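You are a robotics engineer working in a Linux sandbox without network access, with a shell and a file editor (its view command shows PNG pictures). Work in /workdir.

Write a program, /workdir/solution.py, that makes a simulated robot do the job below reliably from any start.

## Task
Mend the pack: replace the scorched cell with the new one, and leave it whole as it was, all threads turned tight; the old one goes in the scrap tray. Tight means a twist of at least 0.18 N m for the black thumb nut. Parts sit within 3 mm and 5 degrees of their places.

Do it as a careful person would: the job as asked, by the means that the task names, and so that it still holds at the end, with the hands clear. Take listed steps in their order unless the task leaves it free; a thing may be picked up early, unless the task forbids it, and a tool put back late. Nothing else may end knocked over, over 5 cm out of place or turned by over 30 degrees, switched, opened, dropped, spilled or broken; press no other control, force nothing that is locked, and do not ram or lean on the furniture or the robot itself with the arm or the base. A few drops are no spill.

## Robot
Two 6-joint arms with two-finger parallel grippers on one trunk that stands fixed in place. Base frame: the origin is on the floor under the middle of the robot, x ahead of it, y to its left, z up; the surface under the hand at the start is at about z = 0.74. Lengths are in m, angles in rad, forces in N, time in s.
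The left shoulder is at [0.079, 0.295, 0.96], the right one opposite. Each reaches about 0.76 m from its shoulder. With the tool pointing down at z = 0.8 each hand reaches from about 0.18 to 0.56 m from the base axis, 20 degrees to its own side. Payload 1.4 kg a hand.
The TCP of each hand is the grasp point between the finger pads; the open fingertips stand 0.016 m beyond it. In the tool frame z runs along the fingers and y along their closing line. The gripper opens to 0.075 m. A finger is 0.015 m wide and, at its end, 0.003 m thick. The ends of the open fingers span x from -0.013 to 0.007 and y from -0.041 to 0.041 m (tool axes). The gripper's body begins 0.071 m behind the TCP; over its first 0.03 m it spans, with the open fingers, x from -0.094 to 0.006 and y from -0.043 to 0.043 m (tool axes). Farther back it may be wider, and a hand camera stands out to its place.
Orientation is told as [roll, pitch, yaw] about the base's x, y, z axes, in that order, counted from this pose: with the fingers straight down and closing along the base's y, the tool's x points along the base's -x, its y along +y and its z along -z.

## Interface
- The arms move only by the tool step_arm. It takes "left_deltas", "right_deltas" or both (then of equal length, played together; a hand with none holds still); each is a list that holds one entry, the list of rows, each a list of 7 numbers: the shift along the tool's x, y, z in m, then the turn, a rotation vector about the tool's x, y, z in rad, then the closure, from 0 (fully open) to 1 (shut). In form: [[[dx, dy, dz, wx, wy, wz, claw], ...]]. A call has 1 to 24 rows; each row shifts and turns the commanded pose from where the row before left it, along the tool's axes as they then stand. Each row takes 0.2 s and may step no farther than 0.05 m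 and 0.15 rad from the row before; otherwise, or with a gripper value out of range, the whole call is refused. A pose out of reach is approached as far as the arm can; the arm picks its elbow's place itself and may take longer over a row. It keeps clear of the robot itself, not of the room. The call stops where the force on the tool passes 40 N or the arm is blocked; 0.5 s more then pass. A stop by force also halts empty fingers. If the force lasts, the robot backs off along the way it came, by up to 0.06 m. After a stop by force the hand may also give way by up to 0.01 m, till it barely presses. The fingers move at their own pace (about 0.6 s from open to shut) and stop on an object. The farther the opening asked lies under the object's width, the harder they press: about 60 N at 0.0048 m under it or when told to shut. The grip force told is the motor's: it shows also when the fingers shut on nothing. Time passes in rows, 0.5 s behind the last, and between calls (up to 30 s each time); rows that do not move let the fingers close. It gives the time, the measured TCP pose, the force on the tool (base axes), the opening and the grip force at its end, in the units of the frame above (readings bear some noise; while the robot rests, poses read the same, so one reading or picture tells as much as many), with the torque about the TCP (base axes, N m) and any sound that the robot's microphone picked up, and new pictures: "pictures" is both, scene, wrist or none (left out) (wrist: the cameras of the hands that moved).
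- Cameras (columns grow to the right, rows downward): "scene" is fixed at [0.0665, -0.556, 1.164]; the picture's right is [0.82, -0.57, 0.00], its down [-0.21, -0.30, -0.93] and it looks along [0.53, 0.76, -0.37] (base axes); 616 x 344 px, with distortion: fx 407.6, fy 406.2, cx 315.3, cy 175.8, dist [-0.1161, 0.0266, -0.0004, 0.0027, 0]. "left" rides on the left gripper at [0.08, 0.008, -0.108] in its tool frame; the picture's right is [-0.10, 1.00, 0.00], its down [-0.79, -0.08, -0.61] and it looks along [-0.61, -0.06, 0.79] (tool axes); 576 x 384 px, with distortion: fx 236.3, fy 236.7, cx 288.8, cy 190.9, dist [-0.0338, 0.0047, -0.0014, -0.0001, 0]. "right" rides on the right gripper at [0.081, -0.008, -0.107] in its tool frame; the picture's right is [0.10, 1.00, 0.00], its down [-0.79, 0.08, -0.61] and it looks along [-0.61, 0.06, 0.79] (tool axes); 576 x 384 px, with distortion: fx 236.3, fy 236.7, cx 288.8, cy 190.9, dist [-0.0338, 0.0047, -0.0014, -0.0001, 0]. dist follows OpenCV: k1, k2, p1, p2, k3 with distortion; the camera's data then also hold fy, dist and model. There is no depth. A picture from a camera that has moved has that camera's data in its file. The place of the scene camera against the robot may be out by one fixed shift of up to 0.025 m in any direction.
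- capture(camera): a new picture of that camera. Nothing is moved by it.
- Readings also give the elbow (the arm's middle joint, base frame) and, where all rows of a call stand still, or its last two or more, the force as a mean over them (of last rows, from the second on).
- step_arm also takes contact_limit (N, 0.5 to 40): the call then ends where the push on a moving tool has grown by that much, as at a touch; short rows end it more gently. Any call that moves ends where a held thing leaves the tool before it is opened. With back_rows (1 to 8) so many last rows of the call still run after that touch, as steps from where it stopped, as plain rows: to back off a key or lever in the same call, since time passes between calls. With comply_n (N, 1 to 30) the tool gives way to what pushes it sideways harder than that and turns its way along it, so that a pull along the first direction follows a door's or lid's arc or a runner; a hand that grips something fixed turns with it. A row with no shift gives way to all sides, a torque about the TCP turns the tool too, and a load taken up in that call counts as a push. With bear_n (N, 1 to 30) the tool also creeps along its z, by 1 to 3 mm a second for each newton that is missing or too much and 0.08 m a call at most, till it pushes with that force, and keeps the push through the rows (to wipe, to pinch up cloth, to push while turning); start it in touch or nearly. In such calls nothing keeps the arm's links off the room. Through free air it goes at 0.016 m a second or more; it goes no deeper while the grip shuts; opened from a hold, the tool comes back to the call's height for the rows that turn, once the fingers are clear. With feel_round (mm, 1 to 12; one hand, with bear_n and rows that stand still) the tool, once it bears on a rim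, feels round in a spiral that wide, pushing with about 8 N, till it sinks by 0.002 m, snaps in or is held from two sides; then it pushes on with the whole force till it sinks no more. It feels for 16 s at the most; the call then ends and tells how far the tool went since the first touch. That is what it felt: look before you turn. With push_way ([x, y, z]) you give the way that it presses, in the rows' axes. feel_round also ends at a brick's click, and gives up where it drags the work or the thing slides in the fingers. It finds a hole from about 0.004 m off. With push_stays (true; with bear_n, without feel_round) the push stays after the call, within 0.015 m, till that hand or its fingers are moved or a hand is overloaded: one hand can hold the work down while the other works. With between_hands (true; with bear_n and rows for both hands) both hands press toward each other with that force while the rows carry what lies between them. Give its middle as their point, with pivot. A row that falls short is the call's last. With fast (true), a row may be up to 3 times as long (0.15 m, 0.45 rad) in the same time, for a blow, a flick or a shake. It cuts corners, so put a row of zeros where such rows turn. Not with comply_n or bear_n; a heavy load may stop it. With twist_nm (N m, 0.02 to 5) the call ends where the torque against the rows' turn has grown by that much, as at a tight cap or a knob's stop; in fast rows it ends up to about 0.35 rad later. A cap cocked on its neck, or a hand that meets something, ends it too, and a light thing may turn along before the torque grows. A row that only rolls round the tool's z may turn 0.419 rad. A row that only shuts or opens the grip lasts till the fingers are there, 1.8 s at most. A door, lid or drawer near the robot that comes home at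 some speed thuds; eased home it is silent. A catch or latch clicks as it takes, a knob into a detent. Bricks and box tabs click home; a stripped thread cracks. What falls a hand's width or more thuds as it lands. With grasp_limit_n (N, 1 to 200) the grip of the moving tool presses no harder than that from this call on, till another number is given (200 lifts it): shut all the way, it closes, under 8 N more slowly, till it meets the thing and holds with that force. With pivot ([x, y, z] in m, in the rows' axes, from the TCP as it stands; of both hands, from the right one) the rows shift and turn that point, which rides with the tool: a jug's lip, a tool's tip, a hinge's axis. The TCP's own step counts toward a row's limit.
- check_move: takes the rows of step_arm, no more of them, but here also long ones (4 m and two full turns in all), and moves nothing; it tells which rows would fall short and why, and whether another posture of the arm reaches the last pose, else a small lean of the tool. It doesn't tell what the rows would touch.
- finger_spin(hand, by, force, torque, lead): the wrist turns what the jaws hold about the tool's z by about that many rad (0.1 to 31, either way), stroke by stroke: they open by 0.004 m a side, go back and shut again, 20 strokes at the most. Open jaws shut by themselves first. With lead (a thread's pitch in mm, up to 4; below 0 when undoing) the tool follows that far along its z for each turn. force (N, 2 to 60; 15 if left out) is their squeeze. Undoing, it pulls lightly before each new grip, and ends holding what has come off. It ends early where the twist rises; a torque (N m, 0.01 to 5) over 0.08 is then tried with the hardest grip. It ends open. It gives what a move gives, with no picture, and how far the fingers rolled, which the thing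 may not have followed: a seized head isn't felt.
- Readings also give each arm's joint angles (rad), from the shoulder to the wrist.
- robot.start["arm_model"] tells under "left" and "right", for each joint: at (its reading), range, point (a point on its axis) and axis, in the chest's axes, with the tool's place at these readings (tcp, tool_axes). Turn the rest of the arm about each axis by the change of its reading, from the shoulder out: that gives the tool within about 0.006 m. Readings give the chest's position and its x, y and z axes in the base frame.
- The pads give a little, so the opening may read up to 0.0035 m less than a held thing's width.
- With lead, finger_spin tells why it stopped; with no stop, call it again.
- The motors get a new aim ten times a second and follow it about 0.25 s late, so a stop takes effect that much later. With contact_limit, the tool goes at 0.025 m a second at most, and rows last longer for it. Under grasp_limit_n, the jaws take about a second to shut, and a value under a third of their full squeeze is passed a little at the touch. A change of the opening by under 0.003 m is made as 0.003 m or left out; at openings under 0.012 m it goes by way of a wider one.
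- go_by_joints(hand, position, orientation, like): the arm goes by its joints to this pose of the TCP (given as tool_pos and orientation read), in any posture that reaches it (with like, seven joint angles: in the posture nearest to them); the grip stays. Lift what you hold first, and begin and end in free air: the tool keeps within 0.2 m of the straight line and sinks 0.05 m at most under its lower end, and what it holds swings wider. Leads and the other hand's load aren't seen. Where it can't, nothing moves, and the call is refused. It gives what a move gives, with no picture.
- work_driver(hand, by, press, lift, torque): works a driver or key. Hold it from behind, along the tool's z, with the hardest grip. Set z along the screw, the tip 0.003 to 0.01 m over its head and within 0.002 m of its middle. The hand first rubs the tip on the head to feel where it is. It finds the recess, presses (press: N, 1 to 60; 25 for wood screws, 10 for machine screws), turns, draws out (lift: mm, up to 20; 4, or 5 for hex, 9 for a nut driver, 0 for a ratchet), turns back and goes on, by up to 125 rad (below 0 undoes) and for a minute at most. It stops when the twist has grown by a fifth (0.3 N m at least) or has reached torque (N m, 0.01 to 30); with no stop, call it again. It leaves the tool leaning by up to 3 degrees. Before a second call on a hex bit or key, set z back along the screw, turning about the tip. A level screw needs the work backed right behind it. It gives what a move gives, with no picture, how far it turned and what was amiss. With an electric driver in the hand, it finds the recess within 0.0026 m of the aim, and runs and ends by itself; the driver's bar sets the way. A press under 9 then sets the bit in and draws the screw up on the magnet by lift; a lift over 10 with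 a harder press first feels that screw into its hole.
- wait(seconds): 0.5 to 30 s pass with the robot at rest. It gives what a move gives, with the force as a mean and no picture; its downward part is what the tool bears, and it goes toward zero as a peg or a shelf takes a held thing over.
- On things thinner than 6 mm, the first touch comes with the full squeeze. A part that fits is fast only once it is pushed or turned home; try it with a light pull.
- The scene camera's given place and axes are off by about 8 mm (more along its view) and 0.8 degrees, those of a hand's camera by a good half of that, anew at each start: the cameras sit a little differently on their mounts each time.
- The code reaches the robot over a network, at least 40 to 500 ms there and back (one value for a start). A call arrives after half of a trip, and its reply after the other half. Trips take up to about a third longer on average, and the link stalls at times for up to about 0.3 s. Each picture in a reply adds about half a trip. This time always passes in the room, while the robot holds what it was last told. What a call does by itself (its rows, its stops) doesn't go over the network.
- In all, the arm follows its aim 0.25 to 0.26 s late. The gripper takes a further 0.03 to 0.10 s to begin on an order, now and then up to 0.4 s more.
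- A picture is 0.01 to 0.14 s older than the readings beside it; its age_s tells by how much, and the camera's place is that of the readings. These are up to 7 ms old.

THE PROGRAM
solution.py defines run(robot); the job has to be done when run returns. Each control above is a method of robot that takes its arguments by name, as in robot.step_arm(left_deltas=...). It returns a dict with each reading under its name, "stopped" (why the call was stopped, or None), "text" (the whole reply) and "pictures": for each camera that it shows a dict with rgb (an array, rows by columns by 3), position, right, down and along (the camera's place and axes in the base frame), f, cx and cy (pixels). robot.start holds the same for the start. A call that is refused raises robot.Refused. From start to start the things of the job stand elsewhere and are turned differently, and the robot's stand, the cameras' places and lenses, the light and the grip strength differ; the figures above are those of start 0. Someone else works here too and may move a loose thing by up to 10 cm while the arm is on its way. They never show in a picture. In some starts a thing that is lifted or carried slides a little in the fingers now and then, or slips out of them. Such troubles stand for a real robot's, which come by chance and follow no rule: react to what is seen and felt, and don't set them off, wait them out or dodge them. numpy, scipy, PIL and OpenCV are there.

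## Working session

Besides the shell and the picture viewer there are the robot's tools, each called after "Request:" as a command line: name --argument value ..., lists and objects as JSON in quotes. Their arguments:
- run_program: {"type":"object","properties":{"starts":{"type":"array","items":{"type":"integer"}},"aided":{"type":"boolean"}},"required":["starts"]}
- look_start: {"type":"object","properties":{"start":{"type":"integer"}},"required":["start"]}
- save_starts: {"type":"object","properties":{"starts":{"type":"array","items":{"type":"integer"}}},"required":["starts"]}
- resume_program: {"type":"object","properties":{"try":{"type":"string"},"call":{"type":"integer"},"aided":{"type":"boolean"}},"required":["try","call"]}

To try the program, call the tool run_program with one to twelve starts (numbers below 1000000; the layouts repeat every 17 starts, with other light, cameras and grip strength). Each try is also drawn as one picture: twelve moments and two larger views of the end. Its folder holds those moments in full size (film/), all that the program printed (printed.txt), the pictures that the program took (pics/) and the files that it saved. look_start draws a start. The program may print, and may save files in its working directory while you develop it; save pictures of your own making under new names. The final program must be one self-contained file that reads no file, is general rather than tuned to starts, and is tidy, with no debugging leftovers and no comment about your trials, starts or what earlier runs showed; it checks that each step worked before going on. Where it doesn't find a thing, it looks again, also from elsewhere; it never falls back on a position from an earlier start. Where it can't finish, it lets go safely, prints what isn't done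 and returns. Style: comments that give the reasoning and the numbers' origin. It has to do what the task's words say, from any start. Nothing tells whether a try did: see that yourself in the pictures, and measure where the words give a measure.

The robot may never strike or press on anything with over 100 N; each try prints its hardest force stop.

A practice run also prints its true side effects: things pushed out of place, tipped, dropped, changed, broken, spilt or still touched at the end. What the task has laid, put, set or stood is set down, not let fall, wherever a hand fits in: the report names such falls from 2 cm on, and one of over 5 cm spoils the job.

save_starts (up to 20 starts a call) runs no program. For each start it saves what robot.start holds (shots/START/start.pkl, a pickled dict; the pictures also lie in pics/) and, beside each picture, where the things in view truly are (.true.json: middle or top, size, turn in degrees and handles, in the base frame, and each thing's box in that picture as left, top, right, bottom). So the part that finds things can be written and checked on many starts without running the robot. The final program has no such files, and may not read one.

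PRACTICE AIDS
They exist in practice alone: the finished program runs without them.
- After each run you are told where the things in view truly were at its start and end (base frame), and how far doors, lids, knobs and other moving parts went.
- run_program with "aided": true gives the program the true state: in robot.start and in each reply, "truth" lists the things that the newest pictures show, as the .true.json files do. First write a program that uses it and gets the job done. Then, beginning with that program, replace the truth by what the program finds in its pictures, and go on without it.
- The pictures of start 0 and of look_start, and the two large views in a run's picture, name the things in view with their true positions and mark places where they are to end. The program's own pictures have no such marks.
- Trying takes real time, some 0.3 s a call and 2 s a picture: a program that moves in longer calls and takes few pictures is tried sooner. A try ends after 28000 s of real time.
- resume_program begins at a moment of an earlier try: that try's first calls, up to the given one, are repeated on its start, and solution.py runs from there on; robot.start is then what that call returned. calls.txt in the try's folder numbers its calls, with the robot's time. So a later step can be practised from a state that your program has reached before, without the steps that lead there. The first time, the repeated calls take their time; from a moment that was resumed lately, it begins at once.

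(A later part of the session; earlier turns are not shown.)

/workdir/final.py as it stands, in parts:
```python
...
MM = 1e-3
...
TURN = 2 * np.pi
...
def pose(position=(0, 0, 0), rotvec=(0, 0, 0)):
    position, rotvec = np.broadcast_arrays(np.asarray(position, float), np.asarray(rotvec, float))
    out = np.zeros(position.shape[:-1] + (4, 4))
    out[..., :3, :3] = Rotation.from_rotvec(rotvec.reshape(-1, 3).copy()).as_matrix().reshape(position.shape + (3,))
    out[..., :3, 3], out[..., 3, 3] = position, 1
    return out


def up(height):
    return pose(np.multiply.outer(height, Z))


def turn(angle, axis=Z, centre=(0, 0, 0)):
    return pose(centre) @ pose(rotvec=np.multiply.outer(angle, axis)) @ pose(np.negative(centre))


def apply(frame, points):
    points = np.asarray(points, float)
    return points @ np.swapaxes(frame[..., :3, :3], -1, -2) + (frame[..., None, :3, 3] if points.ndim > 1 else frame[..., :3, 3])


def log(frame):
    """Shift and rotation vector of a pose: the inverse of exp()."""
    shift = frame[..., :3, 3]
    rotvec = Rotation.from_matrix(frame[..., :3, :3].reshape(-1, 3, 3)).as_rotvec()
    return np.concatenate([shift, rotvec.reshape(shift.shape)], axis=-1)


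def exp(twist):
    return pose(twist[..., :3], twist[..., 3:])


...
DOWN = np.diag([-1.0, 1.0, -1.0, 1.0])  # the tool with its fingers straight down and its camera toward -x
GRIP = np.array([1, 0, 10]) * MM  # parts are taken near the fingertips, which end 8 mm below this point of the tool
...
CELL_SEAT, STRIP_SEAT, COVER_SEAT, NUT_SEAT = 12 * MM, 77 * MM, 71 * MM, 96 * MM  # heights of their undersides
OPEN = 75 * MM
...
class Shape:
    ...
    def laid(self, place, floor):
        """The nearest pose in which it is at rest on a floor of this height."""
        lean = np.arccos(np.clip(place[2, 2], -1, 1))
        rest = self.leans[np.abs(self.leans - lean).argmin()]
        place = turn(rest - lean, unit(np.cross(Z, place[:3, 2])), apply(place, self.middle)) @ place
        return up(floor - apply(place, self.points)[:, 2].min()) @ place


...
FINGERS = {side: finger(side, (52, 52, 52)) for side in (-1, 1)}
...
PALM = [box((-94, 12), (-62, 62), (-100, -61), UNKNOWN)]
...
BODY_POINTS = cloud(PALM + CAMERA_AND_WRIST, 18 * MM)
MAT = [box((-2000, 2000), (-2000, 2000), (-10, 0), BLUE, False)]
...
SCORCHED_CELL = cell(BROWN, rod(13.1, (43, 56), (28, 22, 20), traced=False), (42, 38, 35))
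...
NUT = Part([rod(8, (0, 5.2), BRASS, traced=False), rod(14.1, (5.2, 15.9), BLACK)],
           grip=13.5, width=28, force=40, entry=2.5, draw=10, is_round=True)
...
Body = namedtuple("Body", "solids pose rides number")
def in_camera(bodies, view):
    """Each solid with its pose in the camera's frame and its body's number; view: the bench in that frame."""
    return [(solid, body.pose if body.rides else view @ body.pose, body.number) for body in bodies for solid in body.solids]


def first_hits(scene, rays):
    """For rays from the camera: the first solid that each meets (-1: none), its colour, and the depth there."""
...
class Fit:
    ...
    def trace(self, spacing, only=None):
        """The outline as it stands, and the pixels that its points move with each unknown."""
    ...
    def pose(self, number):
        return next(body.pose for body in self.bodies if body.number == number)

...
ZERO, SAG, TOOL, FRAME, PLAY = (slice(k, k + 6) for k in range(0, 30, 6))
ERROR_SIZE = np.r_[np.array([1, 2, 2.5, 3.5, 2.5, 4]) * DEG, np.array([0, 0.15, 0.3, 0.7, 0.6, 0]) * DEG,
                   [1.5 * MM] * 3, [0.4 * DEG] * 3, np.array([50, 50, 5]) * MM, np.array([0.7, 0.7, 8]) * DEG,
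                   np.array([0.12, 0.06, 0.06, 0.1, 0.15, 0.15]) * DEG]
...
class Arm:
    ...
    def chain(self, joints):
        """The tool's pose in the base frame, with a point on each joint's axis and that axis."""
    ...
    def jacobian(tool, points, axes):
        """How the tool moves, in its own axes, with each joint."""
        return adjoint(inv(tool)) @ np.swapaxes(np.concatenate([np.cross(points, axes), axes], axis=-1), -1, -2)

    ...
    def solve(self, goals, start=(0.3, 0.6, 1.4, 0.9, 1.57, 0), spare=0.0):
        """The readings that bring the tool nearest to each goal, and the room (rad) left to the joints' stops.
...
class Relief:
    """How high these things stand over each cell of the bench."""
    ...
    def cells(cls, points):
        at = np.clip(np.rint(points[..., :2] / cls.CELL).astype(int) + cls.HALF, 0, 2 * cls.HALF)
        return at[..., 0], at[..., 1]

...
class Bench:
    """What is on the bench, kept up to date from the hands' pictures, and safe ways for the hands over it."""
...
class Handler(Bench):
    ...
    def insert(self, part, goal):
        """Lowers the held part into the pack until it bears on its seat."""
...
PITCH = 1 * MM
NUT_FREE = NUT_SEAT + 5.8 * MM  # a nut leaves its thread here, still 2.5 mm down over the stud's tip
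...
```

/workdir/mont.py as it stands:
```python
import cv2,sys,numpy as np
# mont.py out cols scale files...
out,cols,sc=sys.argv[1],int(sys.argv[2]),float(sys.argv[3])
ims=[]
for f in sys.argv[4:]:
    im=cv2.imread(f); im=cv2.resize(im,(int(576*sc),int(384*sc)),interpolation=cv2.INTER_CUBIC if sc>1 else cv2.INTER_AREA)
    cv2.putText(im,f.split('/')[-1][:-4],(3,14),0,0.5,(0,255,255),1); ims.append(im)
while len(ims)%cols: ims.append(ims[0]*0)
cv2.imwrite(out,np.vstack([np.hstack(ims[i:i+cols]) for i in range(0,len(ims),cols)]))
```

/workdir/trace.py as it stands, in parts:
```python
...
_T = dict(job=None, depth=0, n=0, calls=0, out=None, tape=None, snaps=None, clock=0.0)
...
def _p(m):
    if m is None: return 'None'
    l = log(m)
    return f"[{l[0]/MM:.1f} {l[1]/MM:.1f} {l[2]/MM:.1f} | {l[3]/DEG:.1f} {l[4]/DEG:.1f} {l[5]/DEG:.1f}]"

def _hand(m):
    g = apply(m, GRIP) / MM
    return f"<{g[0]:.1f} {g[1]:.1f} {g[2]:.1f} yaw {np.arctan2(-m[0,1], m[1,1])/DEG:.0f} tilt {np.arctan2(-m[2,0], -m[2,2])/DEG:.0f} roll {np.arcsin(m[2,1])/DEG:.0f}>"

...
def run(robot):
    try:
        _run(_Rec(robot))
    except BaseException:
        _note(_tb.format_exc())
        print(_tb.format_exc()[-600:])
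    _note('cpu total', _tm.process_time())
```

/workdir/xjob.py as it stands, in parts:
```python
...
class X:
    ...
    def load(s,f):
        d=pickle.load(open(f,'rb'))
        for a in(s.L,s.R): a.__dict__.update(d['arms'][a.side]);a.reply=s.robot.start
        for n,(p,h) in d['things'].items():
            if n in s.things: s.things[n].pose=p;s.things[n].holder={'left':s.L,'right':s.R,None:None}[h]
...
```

```bash
cd /workdir && cat > fake.py <<'E'
"""Kinematic stand-in for the robot, with pictures ray-cast from the program's own shapes."""
import pickle, json, sys, os, time, numpy as np
src = open('/workdir/final.py').read() + open('/workdir/trace.py').read()
exec(compile(src, '/workdir/solution.py', 'exec'))
def truth(start):
    out = {}
    for c in ('scene', 'left', 'right'):
        for t in json.load(open(f'/workdir/shots/{start}/pics/000_{c}.true.json'))['things']:
            out.setdefault(t['name'], t)
    return out
NEW = {0:(.076,.211),1:(-.04,.166),2:(.089,.087),3:(.059,.187),4:(-.095,.208),5:(.095,.09),6:(-.022,.173),7:(-.118,.002),8:(-.094,.313),9:(.077,.164),10:(.091,-.05),11:(.077,.2),12:(.087,.176),13:(-.059,.2),14:(-.114,.054),15:(-.134,.127),16:(-.069,.153)}
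class Fake:
    class Refused(Exception): pass
    def __init__(self, start, seed=0, leaflet=None, slip=0.0, mover=0.0):
        self.rng = np.random.default_rng(seed); self.slip, self.mover = slip, mover
        self.start = pickle.load(open(f'/workdir/shots/{start}/start.pkl', 'rb'))
        for p in self.start['pictures'].values(): p['dist'] = np.zeros(5)
        t = truth(start); b = t['five-cell pack base']
        self.bench = pose(b['centre'][:2] + [0.74], np.radians(b['yaw'] + 90) * Z)
        w = self.w = Bench(self)
        w.cells[1].shape = SCORCHED_CELL; w.cells[1].name = 'old'
        w.tray.pose = pose((0, -0.27, 0)); w.scenery[1].pose = pose((0, 0.24, 0))
        w.scenery[0].pose = leaflet if leaflet is not None else pose((0.17, 0, 0))
        c = pose(NEW[start % 17] + (0,))
        if start % 17 in (5, 16):
            c = c @ turn(np.radians({5: -89, 16: 41}[start % 17] + 90)) @ up(0.013) @ turn(np.pi / 2, X) @ up(-0.0325)
        w.new_cell.pose = c
        for a in w.arms:
            a.bench = self.bench
            a.error = self.rng.standard_normal(30) * ERROR_SIZE * 0.6; a.error[FRAME] = 0; a.error[PLAY] = 0
            a.truemount = a.mount @ exp(self.rng.standard_normal(6) * np.r_[[0.002] * 3, [0.003] * 3])
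        for n in w.nuts: n.thread = True
        self.clock, self.torque, self.events = 0.0, 0.0, []
    def ik(self, a, goal, q):
        for _ in range(12):
            tool, p, ax = a.chain(q)
            J = a.jacobian(tool, p, ax); e = log(inv(tool) @ goal)
            if np.abs(e).max() < 1e-6: break
            q = np.clip(q + np.linalg.solve(J.T @ J + 1e-6 * np.eye(6), J.T @ e), a.low - np.eye(6)[2] * .3, a.high)
        return q
    def support(self, t, place):
        """least height of the lowest point"""
        pts = apply(place, t.shape.sparse); low = pts[:, 2].min(); mid = apply(place, t.shape.middle)
        if abs(mid[0]) < 0.03 and abs(mid[1]) < 0.11 and place[2, 2] > 0.9:
            seat = t.seat if t.seat is not None else self.w.cells[1].seat
            if t.shape is NUT: seat = pose((0, np.sign(mid[1]) * 0.087, NUT_FREE))
            off = norm((apply(place, t.shape.keys) - apply(seat, t.shape.keys))[:, :2], axis=1).max()
            s = seat[2, 3] + (t.shape.entry if off > 1.5 * MM and low > seat[2, 3] + t.shape.entry - 1.5 * MM and not getattr(t, 'inside', False) else 0)
            t.inside = s == seat[2, 3] and low < s + t.shape.entry - 0.5 * MM
            return s - low, seat
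        q = apply(inv(self.w.tray.pose), mid)
        return (0.004 if abs(q[0]) < .05 and abs(q[1]) < .07 else 0) - low, None
    def release(self, a, t):
        gap, seat = self.support(t, t.pose)
        if gap < -0.004: self.events.append(f'{t.name} fell {-gap * 1000:.0f}')
        if seat is not None and t.inside or t.shape is NUT and seat is not None and gap > -0.001:
            t.pose = seat if t.shape is not NUT else pose(seat[:3, 3]); t.thread = t.shape is NUT
        elif seat is not None:
            t.pose = t.shape.laid(pose((-0.07, 0, 0)) @ t.pose, 0)
        else:
            t.pose = t.shape.laid(t.pose, apply(t.pose, t.shape.sparse)[:, 2].min() + gap)
        a.held = None
    def step_arm(self, left_deltas=None, right_deltas=None, pictures=None, twist_nm=None, grasp_limit_n=None, **k):
        a = self.w.arms[0 if left_deltas else 1]
        rows = np.array((left_deltas or right_deltas)[0]); stopped = None
        assert len(rows) <= 24 and norm(rows[:, :3], axis=1).max() <= 0.05 and norm(rows[:, 3:6], axis=1).max() <= 0.15, rows
        self.clock += 0.2 * len(rows) + 0.75
        relief = Relief([t for t in self.w.things if t is not a.held])
        for row in rows:
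            before = a.tool
            a.aim = a.aim @ exp(row[:6])
            a.joints = self.ik(a, a.aim, a.joints)
            want = (1 - row[6]) * OPEN
            t = a.held
            if t is not None and want > t.shape.width:
                if not getattr(t, 'thread', False): self.release(a, t)
                a.held = t = None
            if t is None:
                near = [t for t in self.w.things if isinstance(t.shape, Part) and norm(apply(t.pose, t.shape.grip * Z) - apply(a.tool, GRIP)) < 0.008]
                if near and want < near[0].shape.width <= a.width + 1e-6:
                    t = a.held = near[0]; a.width = t.shape.width
                    rel = inv(a.tool) @ t.pose
                    t.rel = pose(-apply(rel, t.shape.grip * Z)[1] * Y) @ rel; t.inside = t.pose[2, 3] > 0.01; t.over = 0
                else: a.width = want
            self.torque = 0
            if t is not None and getattr(t, 'thread', False):
                t.over += log(a.tool @ inv(before))[5]
                h = t.pose[2, 3] + t.over / TURN * PITCH
                t.pose[2, 3] = max(h, NUT_SEAT); t.over = min(h - NUT_SEAT, 0) / PITCH * TURN
                self.torque = min(-t.over * 0.6, 0.56); t.tight = self.torque
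                if twist_nm and self.torque > twist_nm: stopped = 'twist'; break
                if h > NUT_FREE: t.thread = False; t.inside = True
            elif t is not None:
                gap = self.support(t, a.tool @ t.rel)[0]
                if gap > 0: a.joints = self.ik(a, up(gap) @ a.aim, a.joints)
                t.pose = a.tool @ t.rel
                if gap < -0.03 and self.rng.random() < self.slip:
                    if self.rng.random() < 0.5:
                        t.rel = pose((self.rng.normal() * 0.002, 0, 0.002)) @ turn(self.rng.normal() * 0.08, Y, GRIP) @ t.rel; self.events.append(f'{t.name} slid')
                    else:
                        self.events.append(f'{t.name} slipped'); self.release(a, t); a.width = 0
                        if t.shape.is_round and t.shape is not NUT: t.pose = t.shape.laid(pose(t.pose[:3, 3]) @ turn(self.rng.random() * 6) @ turn(1.5, X), 0)
                        stopped = 'the held thing left the tool'; break
            if a.held is None and abs(row[:3]).max() > 0.02 and self.rng.random() < self.mover:
                loose = [t for t in self.w.things if isinstance(t.shape, Part) and t.pose[2, 3] < 0.02 and abs(t.pose[0, 3]) > 0.03 and apply(a.tool, GRIP)[2] > 0.09]
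                if loose:
                    t = loose[self.rng.integers(len(loose))]
                    new = pose(np.r_[self.rng.uniform(-0.07, 0.07, 2), 0]) @ t.pose
                    if Relief([o for o in self.w.things if o is not t]).gap(new[None], t.shape.sparse, 0.015)[0] > -0.001:
                        t.pose = new; self.events.append(f'{t.name} moved')
            others = Relief([t for t in self.w.things if t is not a.held]) if False else relief
            g = min(others.gap(a.tool[None], BODY_POINTS, 0.001)[0], 1)
            if g < 0: self.events.append(f'body hit {g * 1000:.0f} at {_hand(a.tool)}')
        if stopped: a.aim = a.chain(a.joints)[0]
        r = dict(stopped=stopped, text='', clock=self.clock, pictures={})
        for b in self.w.arms:
            read = b.chain(b.joints)[0]; n = b.name
            r.update({n + '_tool_pos': read[:3, 3], n + '_orientation': Rotation.from_matrix((read @ DOWN)[:3, :3]).as_euler('xyz'), n + '_grip_width': b.width,
                      n + '_joint angles': np.insert(b.joints, 2, 0).round(3), n + '_force': [0., 0., 0.], n + '_torque': [0, 0, round(self.torque, 2)]})
        if pictures: r['pictures'][a.name] = self.render(a)
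        return r
    def render(self, a):
        d = dict(self.start['pictures'][a.name])
        u, v = np.meshgrid(np.arange(576), np.arange(384))
        rays = np.stack([(u - d['cx']) / d['f'], (v - d['cy']) / d['fy'], np.ones(u.shape)], -1).reshape(-1, 3)
        frame = inv(a.truemount)
        bodies = [Body(t.shape.solids, t.pose, False, None) for t in self.w.things] + [Body(MAT, pose(), False, None)]
        bodies += [Body(FINGERS[s], frame @ pose(s * a.width / 2 * Y), True, None) for s in (-1, 1)] + [Body(PALM, frame, True, None)]
        rgb = first_hits(in_camera(bodies, inv(a.tool @ a.truemount)), rays)[1].reshape(384, 576, 3)
        rgb[rgb < 0] = 50
        rgb = cv2.GaussianBlur((rgb / 128) ** 1.9, (0, 0), 0.8) ** (1 / 1.9) * 128 + self.rng.normal(0, 2, rgb.shape)
        cam = a.chain(a.joints)[0] @ a.mount
        d.update(rgb=np.clip(rgb, 0, 255).astype(np.uint8), position=cam[:3, 3], right=cam[:3, 0], down=cam[:3, 1], along=cam[:3, 2])
        return d
if __name__ == '__main__':
    start = int(sys.argv[1]); opts = eval('dict(' + ' '.join(sys.argv[2:]) + ')')
    leaflets = pickle.load(open('/workdir/leaflets.pkl', 'rb')) if os.path.exists('/workdir/leaflets.pkl') else {}
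    os.makedirs(f'/workdir/fk/{start}', exist_ok=True); os.chdir(f'/workdir/fk/{start}')
    f = Fake(start, leaflet=leaflets.get(start % 17), **opts); t0 = time.time()
    run(f)
    print('start', start, 'clock', round(f.clock), 'real', round(time.time() - t0), 'pictures', _T['n'], f.events[:12])
    print([(t.name, _p(t.pose), round(getattr(t, 'tight', 0), 2)) for t in f.w.things if t.shape is NUT or t.name in ('old', 'new cell', 'cover', 'contact strip')])
E
export OMP_NUM_THREADS=1 OPENBLAS_NUM_THREADS=1; timeout 550 python3 fake.py 1; cut -c1-200 fk/1/note.txt | head -80
```

```text
While trying to take off the cover: the fingers missed the cover.
While trying to take off the cover: the fingers missed the cover.
While trying to take off the cover: the fingers missed the cover.
While trying to take off the cover: the fingers missed the cover.
While trying to take off the cover: the fingers missed the cover.
While trying to take off the cover: the fingers missed the cover.
While trying to take off the cover: the fingers missed the cover.
While trying to take off the cover: the fingers missed the cover.
Not done: could not take off the cover, as it went wrong eight times.
start 1 clock 510 real 46 pictures 65 []
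[('old', '[0.0 -30.0 12.0 | 0.0 0.0 0.0]', 0), ('contact strip', '[0.0 0.0 77.0 | 0.0 0.0 0.0]', 0), ('cover', '[0.0 0.0 71.0 | 0.0 0.0 0.0]', 0), ('left nut', '[-110.4 150.1 0.0 | 0.0 0.0 105.0]', -0.0), ('right nut', '[-100.3 -149.9 0.0 | -0.0 -0.0 110.0]', -0.0), ('new cell', '[-40.0 166.0 0.0 | 0.0 0.0 0.0]', 0)]
   0.0 c0    persist(look over the bench, outer)
   0.0 c0     survey()
   0.0 c0      use(left)
   3.2 c1          . r 12 <-350.0 -460.0 260.0 yaw -45 tilt 0 roll -0> lag [-0.  0. -0.] w 75.0 F [0. 0. 0.] Tz 0
   4.1 c2         . l 1 <-307.9 482.5 234.9 yaw 0 tilt -0 roll 1> lag [-0. -0.  0.] w 75.0 F [0. 0. 0.] Tz 0
   6.1 c3         . l 6 <-290.0 280.0 170.0 yaw -0 tilt -15 roll -0> lag [-0. -0. -0.] w 75.0 F [0. 0. 0.] Tz 0
   6.1 c3      find_fingers()
   7.0 c4         fit 207/213 view [2.1 0.6 0.1] [-0.  -0.1 -0.1]
   7.0 c4      -> True
   9.0 c5         . l 6 <-290.0 140.0 280.0 yaw -10 tilt 25 roll -0> lag [ 0.  0. -0.] w 75.0 F [0. 0. 0.] Tz 0
   9.0 c5      find_pack(<__main__.Shape object at 0x7f919fb11910>)
   9.9 c6         fit 0/0 357/382 view [ 0. -0. -0.] [0. 0. 0.]
   9.9 c6         fit 0/0 36/324 view [-0. -0. -0.] [ 0. -0. -0.]
   9.9 c6      -> True
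  10.8 c7        fit 206/234 150/152 view [-0.3  0.3 -0.3] [0. 0. 0.]
  10.8 c7      look#3 left <-232.4 36.3 279.7 yaw -9 tilt 25 roll -1>
  10.8 c7      spot leaflet False  cpu 0.3
  10.8 c7      spot cell holder True [0.7 241.1 -0.5 | 0.1 -0.4 90.7] cpu 1.3
  10.8 c7      spot scrap tray True [0.2 -269.9 0.1 | 0.2 -0.1 0.2] cpu 0.4
  10.8 c7      spot new cell True [-39.8 166.4 -0.1 | 0.0 -0.1 14.3] cpu 1.7
  12.4 c8         . l 4 <-130.0 20.0 200.0 yaw -0 tilt 5 roll 0> lag [ 0. -0. -0.] w 75.0 F [0. 0. 0.] Tz 0
  13.3 c9        fit 214/235 166/169 view [ 0.2  0.4 -2.2] [-0.5 -0.2 -0.2]
  13.3 c9      look#4 left <-129.8 20.4 197.3 yaw 0 tilt 4 roll 0>
  13.3 c9      spot leaflet False  cpu 0.3
  14.9 c10        . l 4 <-70.0 -110.1 190.0 yaw -15 tilt 30 roll -0> lag [-0. -0.  0.] w 75.0 F [0. 0. 0.] Tz 0
  15.8 c11       fit 379/413 87/87 view [-0.1 -0.6 -0.1] [0.1 0.1 0. ]
  15.8 c11     look#5 left <-69.7 -110.4 190.7 yaw -15 tilt 30 roll -0>
  15.8 c11     spot leaflet False  cpu 0.4
  18.4 c12        . l 9 <-10.0 90.2 180.0 yaw -85 tilt 22 roll -0> lag [-0.   0.1  0. ] w 75.0 F [0. 0. 0.] Tz 0
  19.3 c13       fit 158/160 167/171 view [ 0.7 -0.5 -1.1] [0.3 0.1 0.1]
  19.3 c13     look#6 left <-10.9 88.5 180.5 yaw -85 tilt 22 roll -0>
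  19.3 c13     spot leaflet False  cpu 0.4
  22.9 c14        . l 14 <-70.0 170.2 180.0 yaw 30 tilt 15 roll 0> lag [ 0. -0.  0.] w 75.0 F [0. 0. 0.] Tz 0
  23.8 c15       fit 379/421 178/179 view [-0.3 -0.6 -0.5] [-0.1  0.   0. ]
  23.8 c15     look#7 left <-69.4 170.7 180.0 yaw 30 tilt 15 roll -0>
  23.8 c15     spot leaflet False  cpu 0.4
  23.8 c15     use(right)
  26.2 c16         . l 8 <-288.3 358.2 259.5 yaw 46 tilt -1 roll -1> lag [ 0. -0. -0.] w 75.0 F [0. 0. 0.] Tz 0
  27.1 c17        . r 1 <-288.1 -567.1 260.0 yaw -44 tilt 0 roll -0> lag [ 0. -0. -0.] w 75.0 F [0. 0. 0.] Tz 0
  29.1 c18        . r 6 <-230.2 -386.4 170.0 yaw 1 tilt -15 roll 0> lag [ 0. -0. -0.] w 75.0 F [0. 0. 0.] Tz 0
  29.1 c18     find_fingers()
  30.0 c19        fit 206/206 view [-2.9 -2.9 -1.2] [ 0.3 -0.1 -0.1]
  30.0 c19     -> True
  32.0 c20        . r 6 <-231.9 -246.5 280.0 yaw 11 tilt 25 roll -0> lag [ 0. -0.  0.] w 75.0 F [0. 0. 0.] Tz 0
  32.0 c20     find_pack(<__main__.Shape object at 0x7f919fb11910>)
  32.9 c21        fit 0/0 270/297 view [-0. -0. -0.] [ 0.  0. -0.]
  32.9 c21        fit 0/0 31/141 view [ 0.  0. -0.] [-0.  0.  0.]
  32.9 c21     -> True
  33.9 c22       fit 147/170 124/127 view [ 1.6  0.2 -1.5] [-0.  -0.2 -0. ]
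  33.9 c22     look#10 right <-250.1 -244.5 270.0 yaw 7 tilt 20 roll 0>
  33.9 c22     spot leaflet False  cpu 0.3
  36.0 c23        . r 7 <-135.5 -26.3 193.0 yaw -0 tilt 8 roll 4> lag [-0. -0. -0.] w 75.0 F [0. 0. 0.] Tz 0
  37.0 c24       fit 210/237 163/167 view [-4.3  3.   2.5] [-0.3  0.3  0.5]
  37.0 c24     look#11 right <-139.9 -24.0 192.4 yaw 0 tilt 8 roll 3>
  37.0 c24     spot leaflet False  cpu 0.3
  38.5 c25        . r 4 <-144.0 -5.2 97.1 yaw 19 tilt 13 roll -14> lag [-0.  0. -0.] w 75.0 F [0. 0. 0.] Tz 0
  39.5 c26       fit 244/282 183/186 view [-0.2 -0.2 -0.4] [-0.1 -0.   0. ]
  39.5 c26     look#12 right <-143.8 -4.9 96.8 yaw 19 tilt 13 roll -15>
  39.5 c26     spot leaflet False  cpu 0.3
  42.0 c27        . r 9 <-12.3 -91.5 178.8 yaw 85 tilt 23 roll -1> lag [-0.   0.1  0. ] w 75.0 F [0. 0. 0.] Tz 0
  43.0 c28       fit 151/153 133/136 view [ 1.1 -0.7 -0.3] [-0.1 -0.4 -0.5]
  43.0 c28     look#13 right <-12.1 -91.3 178.9 yaw 85 tilt 22 roll -0>
  43.0 c28     spot leaflet False  cpu 0.4
  46.5 c29        . r 14 <-70.0 -169.9 180.0 yaw -30 tilt 15 roll 0> lag [-0.   0.1 -0. ] w 75.0 F [0. 0. 0.] Tz 0
  47.5 c30       fit 384/420 161/164 view [-2.2  0.4  0.4] [ 0.1 -0.  -0. ]
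  47.5 c30     look#14 right <-69.3 -167.8 179.9 yaw -30 tilt 15 roll 0>
  47.5 c30     spot leaflet False  cpu 0.4
  47.5 c30    -> None  cpu 13.9
  47.5 c30   -> None  cpu 13.9
  47.5 c30   persist(stand the new cell up, put_aside, new cell)
  47.5 c30   persist(take off the left nut, take_off, left nut)
  47.5 c30    unscrew(left nut)
  47.5 c30     plan_strokes(left nut)
  47.5 c30     -> Strokes(left tilt 25 -105..75)
  47.5 c30     use(left)
  51.0 c31         . r 14 <-297.8 -541.3 257.9 yaw -49 tilt -5 roll 2> lag [ 0.1 -0.   0. ] w 75.0 F [0. 0. 0.] Tz 0
  54.2 c32        . l 12 <-0.0 86.9 116.0 yaw 75 tilt 25 roll -0> lag [-0.  -0.1  0. ] w 75.0 F [0. 0. 0.] Tz 0
  55.1 c33       fit 168/181 33/33 view [-0.5 -0.2  0.1] [-0.   0.  -0.1]
  55.1 c33     look#15 left <-0.5 87.1 116.3 yaw 75 tilt 25 roll 0>
  58.1 c34        . l 11 <0.1 86.9 116.0 yaw -15 tilt 25 roll -0> lag [-0.  -0.1  0. ] w 75.0 F [0. 0. 0.] Tz 0
```

```bash
cd /workdir && grep -n -A32 "persist(take off the cover" fk/1/note.txt | cut -c1-200
```

```text
295: 419.1 c174  persist(take off the cover, take_off, cover)
296- 419.1 c174   fetch(cover, Goals(52))
297- 419.1 c174    pick(cover, <0.0 0.0 13.0 yaw -90 tilt 25 roll 0>)
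298- 423.2 c175        . l 17 <-0.0 -0.1 116.0 yaw -90 tilt 25 roll 0> lag [-0.  0. -0.] w 48.0 F [0. 0. 0.] Tz 0
299- 424.2 c176        . l 1 <-0.0 -0.1 116.0 yaw -90 tilt 25 roll 0> lag [-0.   0.1 -0. ] w 68.0 F [0. 0. 0.] Tz 0
300- 425.1 c177       fit 7/9 193/194 125/126 view [-0. -0. -0.] [ 0.  0. -0.]
301- 425.1 c177     look#42 left <-0.0 -0.1 116.0 yaw -90 tilt 25 roll 0> cover True [-0.0 -0.1 71.0 | 0.1 0.0 -0.0]
302- 426.1 c178        . l 1 <-0.0 -0.0 112.0 yaw -90 tilt 25 roll -0> lag [-0.   0.1 -0. ] w 68.0 F [0. 0. 0.] Tz 0
303- 427.0 c179       fit 18/20 194/195 128/128 view [-0. -0. -0.] [ 0.  0. -0.]
304- 427.0 c179     look#43 left <-0.0 -0.1 112.1 yaw -90 tilt 25 roll -0> cover True [-0.0 0.0 71.0 | -0.0 0.0 -0.0]
305- 428.2 c180        . l 2 <-0.1 0.1 84.0 yaw -90 tilt 25 roll -0> lag [-0.   0.1 -0. ] w 68.0 F [0. 0. 0.] Tz 0
306- 429.1 c181       fit 39/42 215/226 0/0 view [ 0. -0. -0.] [ 0. -0.  0.]
307- 429.1 c181     look#44 left <-0.1 0.1 84.0 yaw -90 tilt 25 roll -0> cover True [0.0 0.2 71.0 | -0.0 -0.0 0.0]
308- 430.1 c182        . l 1 <-0.1 0.1 84.0 yaw -90 tilt 25 roll -0> lag [-0.   0.1 -0. ] w 17.0 F [0. 0. 0.] Tz 0
309- 431.0 c183        . l 1 <-0.0 0.1 84.0 yaw -90 tilt 25 roll -0> lag [-0.   0.1 -0. ] w 68.0 F [0. 0. 0.] Tz 0
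310- 431.0 c183    !! pick: Mishap the fingers missed the cover
311- 431.0 c183   !! fetch: Mishap the fingers missed the cover
312- 432.0 c184      . l 1 <-0.0 0.1 84.0 yaw -90 tilt 25 roll -0> lag [-0.   0.1 -0. ] w 68.0 F [0. 0. 0.] Tz 0
313- 432.0 c184   fetch(cover, Goals(52))
314- 432.0 c184    pick(cover, <0.0 0.0 13.0 yaw -90 tilt 25 roll 0>)
315- 433.5 c185        . l 4 <-0.0 0.3 116.0 yaw -90 tilt 25 roll 0> lag [-0.   0.1 -0. ] w 68.0 F [0. 0. 0.] Tz 0
316- 434.5 c186        . l 1 <-0.0 0.3 116.0 yaw -90 tilt 25 roll 0> lag [-0.  0.  0.] w 68.0 F [0. 0. 0.] Tz 0
317- 435.4 c187       fit 7/9 190/192 126/126 view [-0.  -0.   0.1] [-0. -0. -0.]
318- 435.4 c187     look#45 left <0.0 0.4 116.0 yaw -90 tilt 25 roll 0> cover True [-0.0 0.0 71.0 | 0.0 0.0 0.0]
319- 436.4 c188        . l 1 <-0.0 0.0 112.0 yaw -90 tilt 25 roll -0> lag [-0.  0.  0.] w 68.0 F [0. 0. 0.] Tz 0
320- 437.3 c189       fit 17/19 192/194 128/128 view [-0.1 -0.1 -0.1] [ 0.  0. -0.]
321- 437.3 c189     look#46 left <-0.0 -0.1 112.0 yaw -90 tilt 25 roll -0> cover True [-0.0 -0.1 71.0 | -0.0 0.0 -0.0]
322- 438.5 c190        . l 2 <-0.0 -0.0 84.0 yaw -90 tilt 25 roll -0> lag [-0.  0.  0.] w 68.0 F [0. 0. 0.] Tz 0
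323- 439.4 c191       fit 38/41 219/230 0/0 view [ 0. -0.  0.] [ 0. -0.  0.]
324- 439.4 c191     look#47 left <-0.1 -0.1 84.0 yaw -90 tilt 25 roll -0> cover True [-0.0 0.1 71.0 | -0.0 0.0 -0.0]
325- 440.4 c192        . l 1 <-0.1 -0.1 84.0 yaw -90 tilt 25 roll -0> lag [-0.  0.  0.] w 17.0 F [0. 0. 0.] Tz 0
326- 441.3 c193        . l 1 <-0.0 -0.0 84.0 yaw -90 tilt 25 roll -0> lag [-0.  0.  0.] w 68.0 F [0. 0. 0.] Tz 0
327- 441.3 c193    !! pick: Mishap the fingers missed the cover
```

Request:
run_program --starts '[1,7]' --aided true

```text
start 1: the program ran to its end; ended at 69 s after 32 calls; force stops 0; side effects: none; picture: runs/018_start1/film.png
truly, at the start (base frame, m): green cell middle [0.49, 0.16, 0.784], turned -90.0 degrees; green cell middle [0.49, 0.13, 0.784], turned -90.0 degrees; green cell middle [0.49, 0.1, 0.784], turned -90.0 degrees; new cell middle [0.45, 0.266, 0.772], turned 69.0 degrees; green cell middle [0.49, 0.04, 0.784], turned -90.0 degrees; pack cover middle [0.49, 0.1, 0.824], turned -90.0 degrees; black thumb nut middle [0.49, 0.187, 0.844], turned -90.0 degrees; black thumb nut middle [0.49, 0.013, 0.844], turned -90.0 degrees; scorched cell middle [0.49, 0.07, 0.784], turned -90.0 degrees; scrap top [0.49, -0.17, 0.744], turned -90.0 degrees; scrap tray middle [0.49, -0.17, 0.757], turned -90.0 degrees; five-cell pack base middle [0.49, 0.1, 0.797], turned -90.0 degrees
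truly, at the end (base frame, m): green cell middle [0.49, 0.16, 0.784], turned -90.0 degrees; green cell middle [0.49, 0.13, 0.784], turned -90.0 degrees; green cell middle [0.49, 0.1, 0.784], turned -90.0 degrees; new cell middle [0.45, 0.266, 0.772], turned 69.0 degrees; green cell middle [0.49, 0.04, 0.784], turned -90.0 degrees; pack cover middle [0.49, 0.1, 0.824], turned -90.0 degrees; black thumb nut middle [0.49, 0.187, 0.844], turned -90.0 degrees; black thumb nut middle [0.49, 0.013, 0.844], turned -90.0 degrees; scorched cell middle [0.49, 0.07, 0.784], turned -90.0 degrees; scrap top [0.49, -0.17, 0.744], turned -90.0 degrees
The pack is mended.

start 7: the program ran to its end; ended at 30 s after 16 calls; force stops 0; side effects: none; picture: runs/018_start7/film.png
truly, at the start (base frame, m): green cell middle [0.41, 0.141, 0.784], turned -45.0 degrees; green cell middle [0.431, 0.12, 0.784], turned -45.0 degrees; green cell middle [0.453, 0.099, 0.784], turned -45.0 degrees; new cell middle [0.368, 0.017, 0.772], turned -15.0 degrees; green cell middle [0.495, 0.057, 0.784], turned -45.0 degrees; pack cover middle [0.453, 0.099, 0.824], turned -45.0 degrees; black thumb nut middle [0.391, 0.161, 0.844], turned -45.0 degrees; black thumb nut middle [0.514, 0.037, 0.844], turned -45.0 degrees; scorched cell middle [0.474, 0.078, 0.784], turned -45.0 degrees; scrap top [0.643, -0.092, 0.744], turned -45.0 degrees; five-cell pack base middle [0.453, 0.099, 0.797], turned -45.0 degrees; leaflet middle [0.563, 0.259, 0.873], turned -47.0 degrees; scrap tray middle [0.643, -0.092, 0.757], turned -45.0 degrees
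truly, at the end (base frame, m): green cell middle [0.41, 0.141, 0.784], turned -45.0 degrees; green cell middle [0.431, 0.12, 0.784], turned -45.0 degrees; green cell middle [0.453, 0.099, 0.784], turned -45.0 degrees; new cell middle [0.368, 0.017, 0.772], turned -15.0 degrees; green cell middle [0.495, 0.057, 0.784], turned -45.0 degrees; pack cover middle [0.453, 0.099, 0.824], turned -45.0 degrees; black thumb nut middle [0.391, 0.161, 0.844], turned -45.0 degrees; black thumb nut middle [0.514, 0.037, 0.844], turned -45.0 degrees; scorched cell middle [0.474, 0.078, 0.784], turned -45.0 degrees; scrap top [0.643, -0.092, 0.744], turned -45.0 degrees
Not done: could not look over the bench, as the left hand doesn't see the pack.
```

```bash
cd /workdir && cut -c1-190 runs/018_start1/note.txt | grep -v " \. [lr] "; cut -c1-190 runs/018_start7/note.txt; python3 mont.py v/a.png 3 0.8 $(ls runs/018_start7/pics/*left.png)
```

```text
   0.0 c0    persist(look over the bench, outer)
   0.0 c0     survey()
   0.0 c0      use(left)
   7.7 c3      find_fingers()
   8.7 c4         fit 195/207 view [ 3.8 -0.7  1. ] [-0.1  0.  -0.2]
   8.7 c4      -> True
  11.0 c5      find_pack(<<run_path>.Shape object at 0x7fe7494c1250>)
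  12.0 c6         fit 0/0 281/393 view [ 0. -0. -0.] [0. 0. 0.]
  12.0 c6         fit 0/0 54/268 view [ 0. -0.  0.] [0. 0. 0.]
  12.0 c6      -> True
  14.2 c7        fit 187/235 91/153 view [ 0.4  0.8 -0. ] [ 0.1 -0.  -0. ]
  14.2 c7      look#3 left <-232.7 34.8 285.0 yaw -7 tilt 28 roll -1>
  14.2 c7      spot leaflet False  cpu 0.4
  14.2 c7      spot cell holder True [2.2 242.4 -0.6 | 0.1 -0.1 -0.3] cpu 1.1
  14.2 c7      spot scrap tray False  cpu 0.4
  14.2 c7      spot new cell True [-39.1 165.8 -0.4 | 0.1 0.2 24.3] cpu 2.0
  21.0 c9        fit 212/237 119/169 view [6.8 1.  0.2] [-0.1 -0.9 -1. ]
  21.0 c9      look#4 left <-130.6 16.3 201.5 yaw 0 tilt 6 roll 2>
  21.0 c9      spot leaflet False  cpu 0.4
  21.0 c9      spot scrap tray True [0.4 -274.4 -1.7 | 0.4 0.1 0.3] cpu 0.4
  24.6 c11       fit 401/502 97/129 view [-0.3  2.7  1.5] [-0.3  0.1 -0.1]
  24.6 c11     look#5 left <-74.4 -109.4 189.0 yaw -15 tilt 29 roll -0>
  24.6 c11     spot leaflet False  cpu 0.5
  28.9 c13       fit 151/158 135/154 view [1.1 1.9 0. ] [ 0.1 -0.2  0.3]
  28.9 c13     look#6 left <-8.4 92.1 179.0 yaw -85 tilt 22 roll 0>
  28.9 c13     spot leaflet True [178.2 -107.1 -1.9 | -1.8 -0.4 -172.3] cpu 0.3
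  35.6 c15       fit 420/473 139/224 view [-0.5  0.1  1. ] [-0.2  0.2  0.2]
  35.6 c15     look#7 left <-71.1 166.9 177.6 yaw 29 tilt 14 roll -0>
  35.6 c15     use(right)
  41.7 c18     find_fingers()
  42.7 c19        fit 180/195 view [-0.9  2.2  7.2] [-0.1 -0.1 -0.1]
  42.7 c19     -> True
  45.1 c20     find_pack(<<run_path>.Shape object at 0x7fe7494c1250>)
  46.1 c21        fit 0/0 225/325 view [ 0. -0.  0.] [ 0.  0. -0.]
  46.1 c21        fit 0/0 42/248 view [-0. -0. -0.] [ 0. -0. -0.]
  46.1 c21     -> True
  48.1 c22       fit 164/185 68/127 view [-1.6  0.3  1.3] [0.1 0.2 0. ]
  48.1 c22     look#10 right <-237.2 -238.4 284.5 yaw 8 tilt 25 roll 1>
  51.6 c24       fit 202/235 102/180 view [-1.5  3.3 -3. ] [-0.1  0.6  0.4]
  51.6 c24     look#11 right <-131.4 -27.3 190.4 yaw -0 tilt 9 roll 4>
  54.6 c26       fit 233/281 108/187 view [-1.7  2.1  0.4] [ 0.3 -0.1 -0.2]
  54.6 c26     look#12 right <-145.6 0.8 94.7 yaw 18 tilt 13 roll -13>
  58.6 c28       fit 104/106 67/77 view [ 2.9 -2.  -2.3] [-0.1 -0.2 -0.1]
  58.6 c28     look#13 right <-21.6 -97.3 276.7 yaw 83 tilt 27 roll -7>
  64.2 c30       fit 431/479 124/222 view [-2.6 -1.  -0.1] [ 0.  -0.1 -0.2]
  64.2 c30     look#14 right <-69.5 -165.1 184.8 yaw -30 tilt 14 roll 0>
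  64.2 c30    -> None  cpu 11.1
  64.2 c30   -> None  cpu 11.1
  64.2 c30   THING leaflet False [178.2 -107.1 -1.9 | -1.8 -0.4 -172.3]
  64.2 c30   THING cell holder False [2.2 242.4 -0.6 | 0.1 -0.1 -0.3]
  64.2 c30   THING scrap tray False [0.4 -274.4 -1.7 | 0.4 0.1 0.3]
  64.2 c30   THING new cell False [-39.1 165.8 -0.4 | 0.1 0.2 24.3]
  64.2 c30   retire()
  69.0 c32   cpu total 12.90027938
   0.0 c0    persist(look over the bench, outer)
   0.0 c0     survey()
   0.0 c0      use(left)
   4.4 c1          . r 12 <-349.1 -463.3 260.7 yaw -45 tilt 0 roll -1> lag [ 1.  -3.2  0.7] w 75.1 F [ 1.6 -1.   0.7] Tz -0.04
   5.3 c2         . l 1 <-258.4 163.0 235.6 yaw -0 tilt 0 roll 0> lag [-0.1 -0.1  0. ] w 75.1 F [-0.2 -0.2  0.8] Tz -0.02
   6.9 c3         . l 4 <-291.3 282.3 171.0 yaw 0 tilt -15 roll 0> lag [-1.3  2.2  1. ] w 75.1 F [ 2.2 -0.9  0.8] Tz 0.0
   6.9 c3      find_fingers()
   7.8 c4         fit 216/236 view [ 0.6  1.7 -8.7] [0.1 0.2 0.3]
   7.8 c4      -> True
   9.9 c5         . l 6 <-290.9 140.1 280.0 yaw -10 tilt 25 roll -0> lag [-0.8  0.1  0. ] w 75.1 F [-0.4  1.  -1.4] Tz -0.04
   9.9 c5      find_pack(<<run_path>.Shape object at 0x7fdecb53d250>)
  10.8 c6         fit 0/0 39/284 view [-0.  0. -0.] [-0. -0. -0.]
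  10.8 c6         fit 0/0 19/166 view [ 0. -0. -0.] [ 0.  0. -0.]
  10.8 c6      -> False
  13.3 c7         . l 3 <-288.1 82.2 281.3 yaw -34 tilt 25 roll 0> lag [1.8 2.2 1.3] w 75.1 F [-1.5  2.2 -3. ] Tz 0.03
  13.3 c7      find_pack(<<run_path>.Shape object at 0x7fdecb53d250>)
  14.2 c8         fit 0/0 44/272 view [-0.  0. -0.] [-0. -0. -0.]
  14.2 c8         fit 0/0 25/436 view [0. 0. 0.] [-0. -0.  0.]
  14.2 c8      -> False
  17.2 c9         . l 5 <-288.9 250.5 279.8 yaw -30 tilt 20 roll 0> lag [ 1.   0.5 -0.2] w 75.1 F [ 1.2 -1.5  2.1] Tz 0.05
  17.2 c9      find_pack(<<run_path>.Shape object at 0x7fdecb53d250>)
  18.1 c10        fit 0/0 78/421 view [ 0. -0.  0.] [0. 0. 0.]
  18.1 c10        fit 0/0 3/93 view [-0.  0. -0.] [-0. -0.  0.]
  18.1 c10     -> False
  21.6 c11        . l 7 <-292.0 137.7 280.5 yaw 25 tilt 24 roll -0> lag [-1.9 -2.2  0.5] w 75.1 F [-1.4  3.5 -2.3] Tz -0.04
  21.6 c11     find_pack(<<run_path>.Shape object at 0x7fdecb53d250>)
  22.5 c12        fit 0/0 37/261 view [ 0. -0.  0.] [0. 0. 0.]
  22.5 c12        fit 0/0 18/284 view [ 0.  0. -0.] [-0.  0.  0.]
  22.5 c12     -> False
  25.3 c13        . l 5 <-289.3 200.1 277.0 yaw -10 tilt 6 roll -0> lag [0.1 0.2 0.5] w 75.1 F [-2.7  1.  -2.1] Tz 0.02
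  25.3 c13     find_pack(<<run_path>.Shape object at 0x7fdecb53d250>)
  26.2 c14        fit 0/0 30/339 view [-0. -0.  0.] [ 0. -0. -0.]
  26.2 c14        fit 0/0 49/341 view [-0.  0.  0.] [-0. -0.  0.]
  26.2 c14     -> False
  26.2 c14    !! survey: Unfinished the left hand doesn't see the pack
  26.2 c14   !! persist: Unfinished the left hand doesn't see the pack
  26.2 c14   retire()
  29.4 c15       . l 8 <-349.8 460.1 259.5 yaw 45 tilt 1 roll 0> lag [ 0.2 -0.  -0.5] w 75.1 F [-0.4 -1.1  0.6] Tz 0.05
  30.4 c16       . r 1 <-349.4 -461.3 260.7 yaw -45 tilt -0 roll -0> lag [ 0.6 -1.3  0.7] w 75.1 F [ 2.6 -1.8  2.4] Tz -0.04
  30.4 c16   cpu total 8.805953565
```

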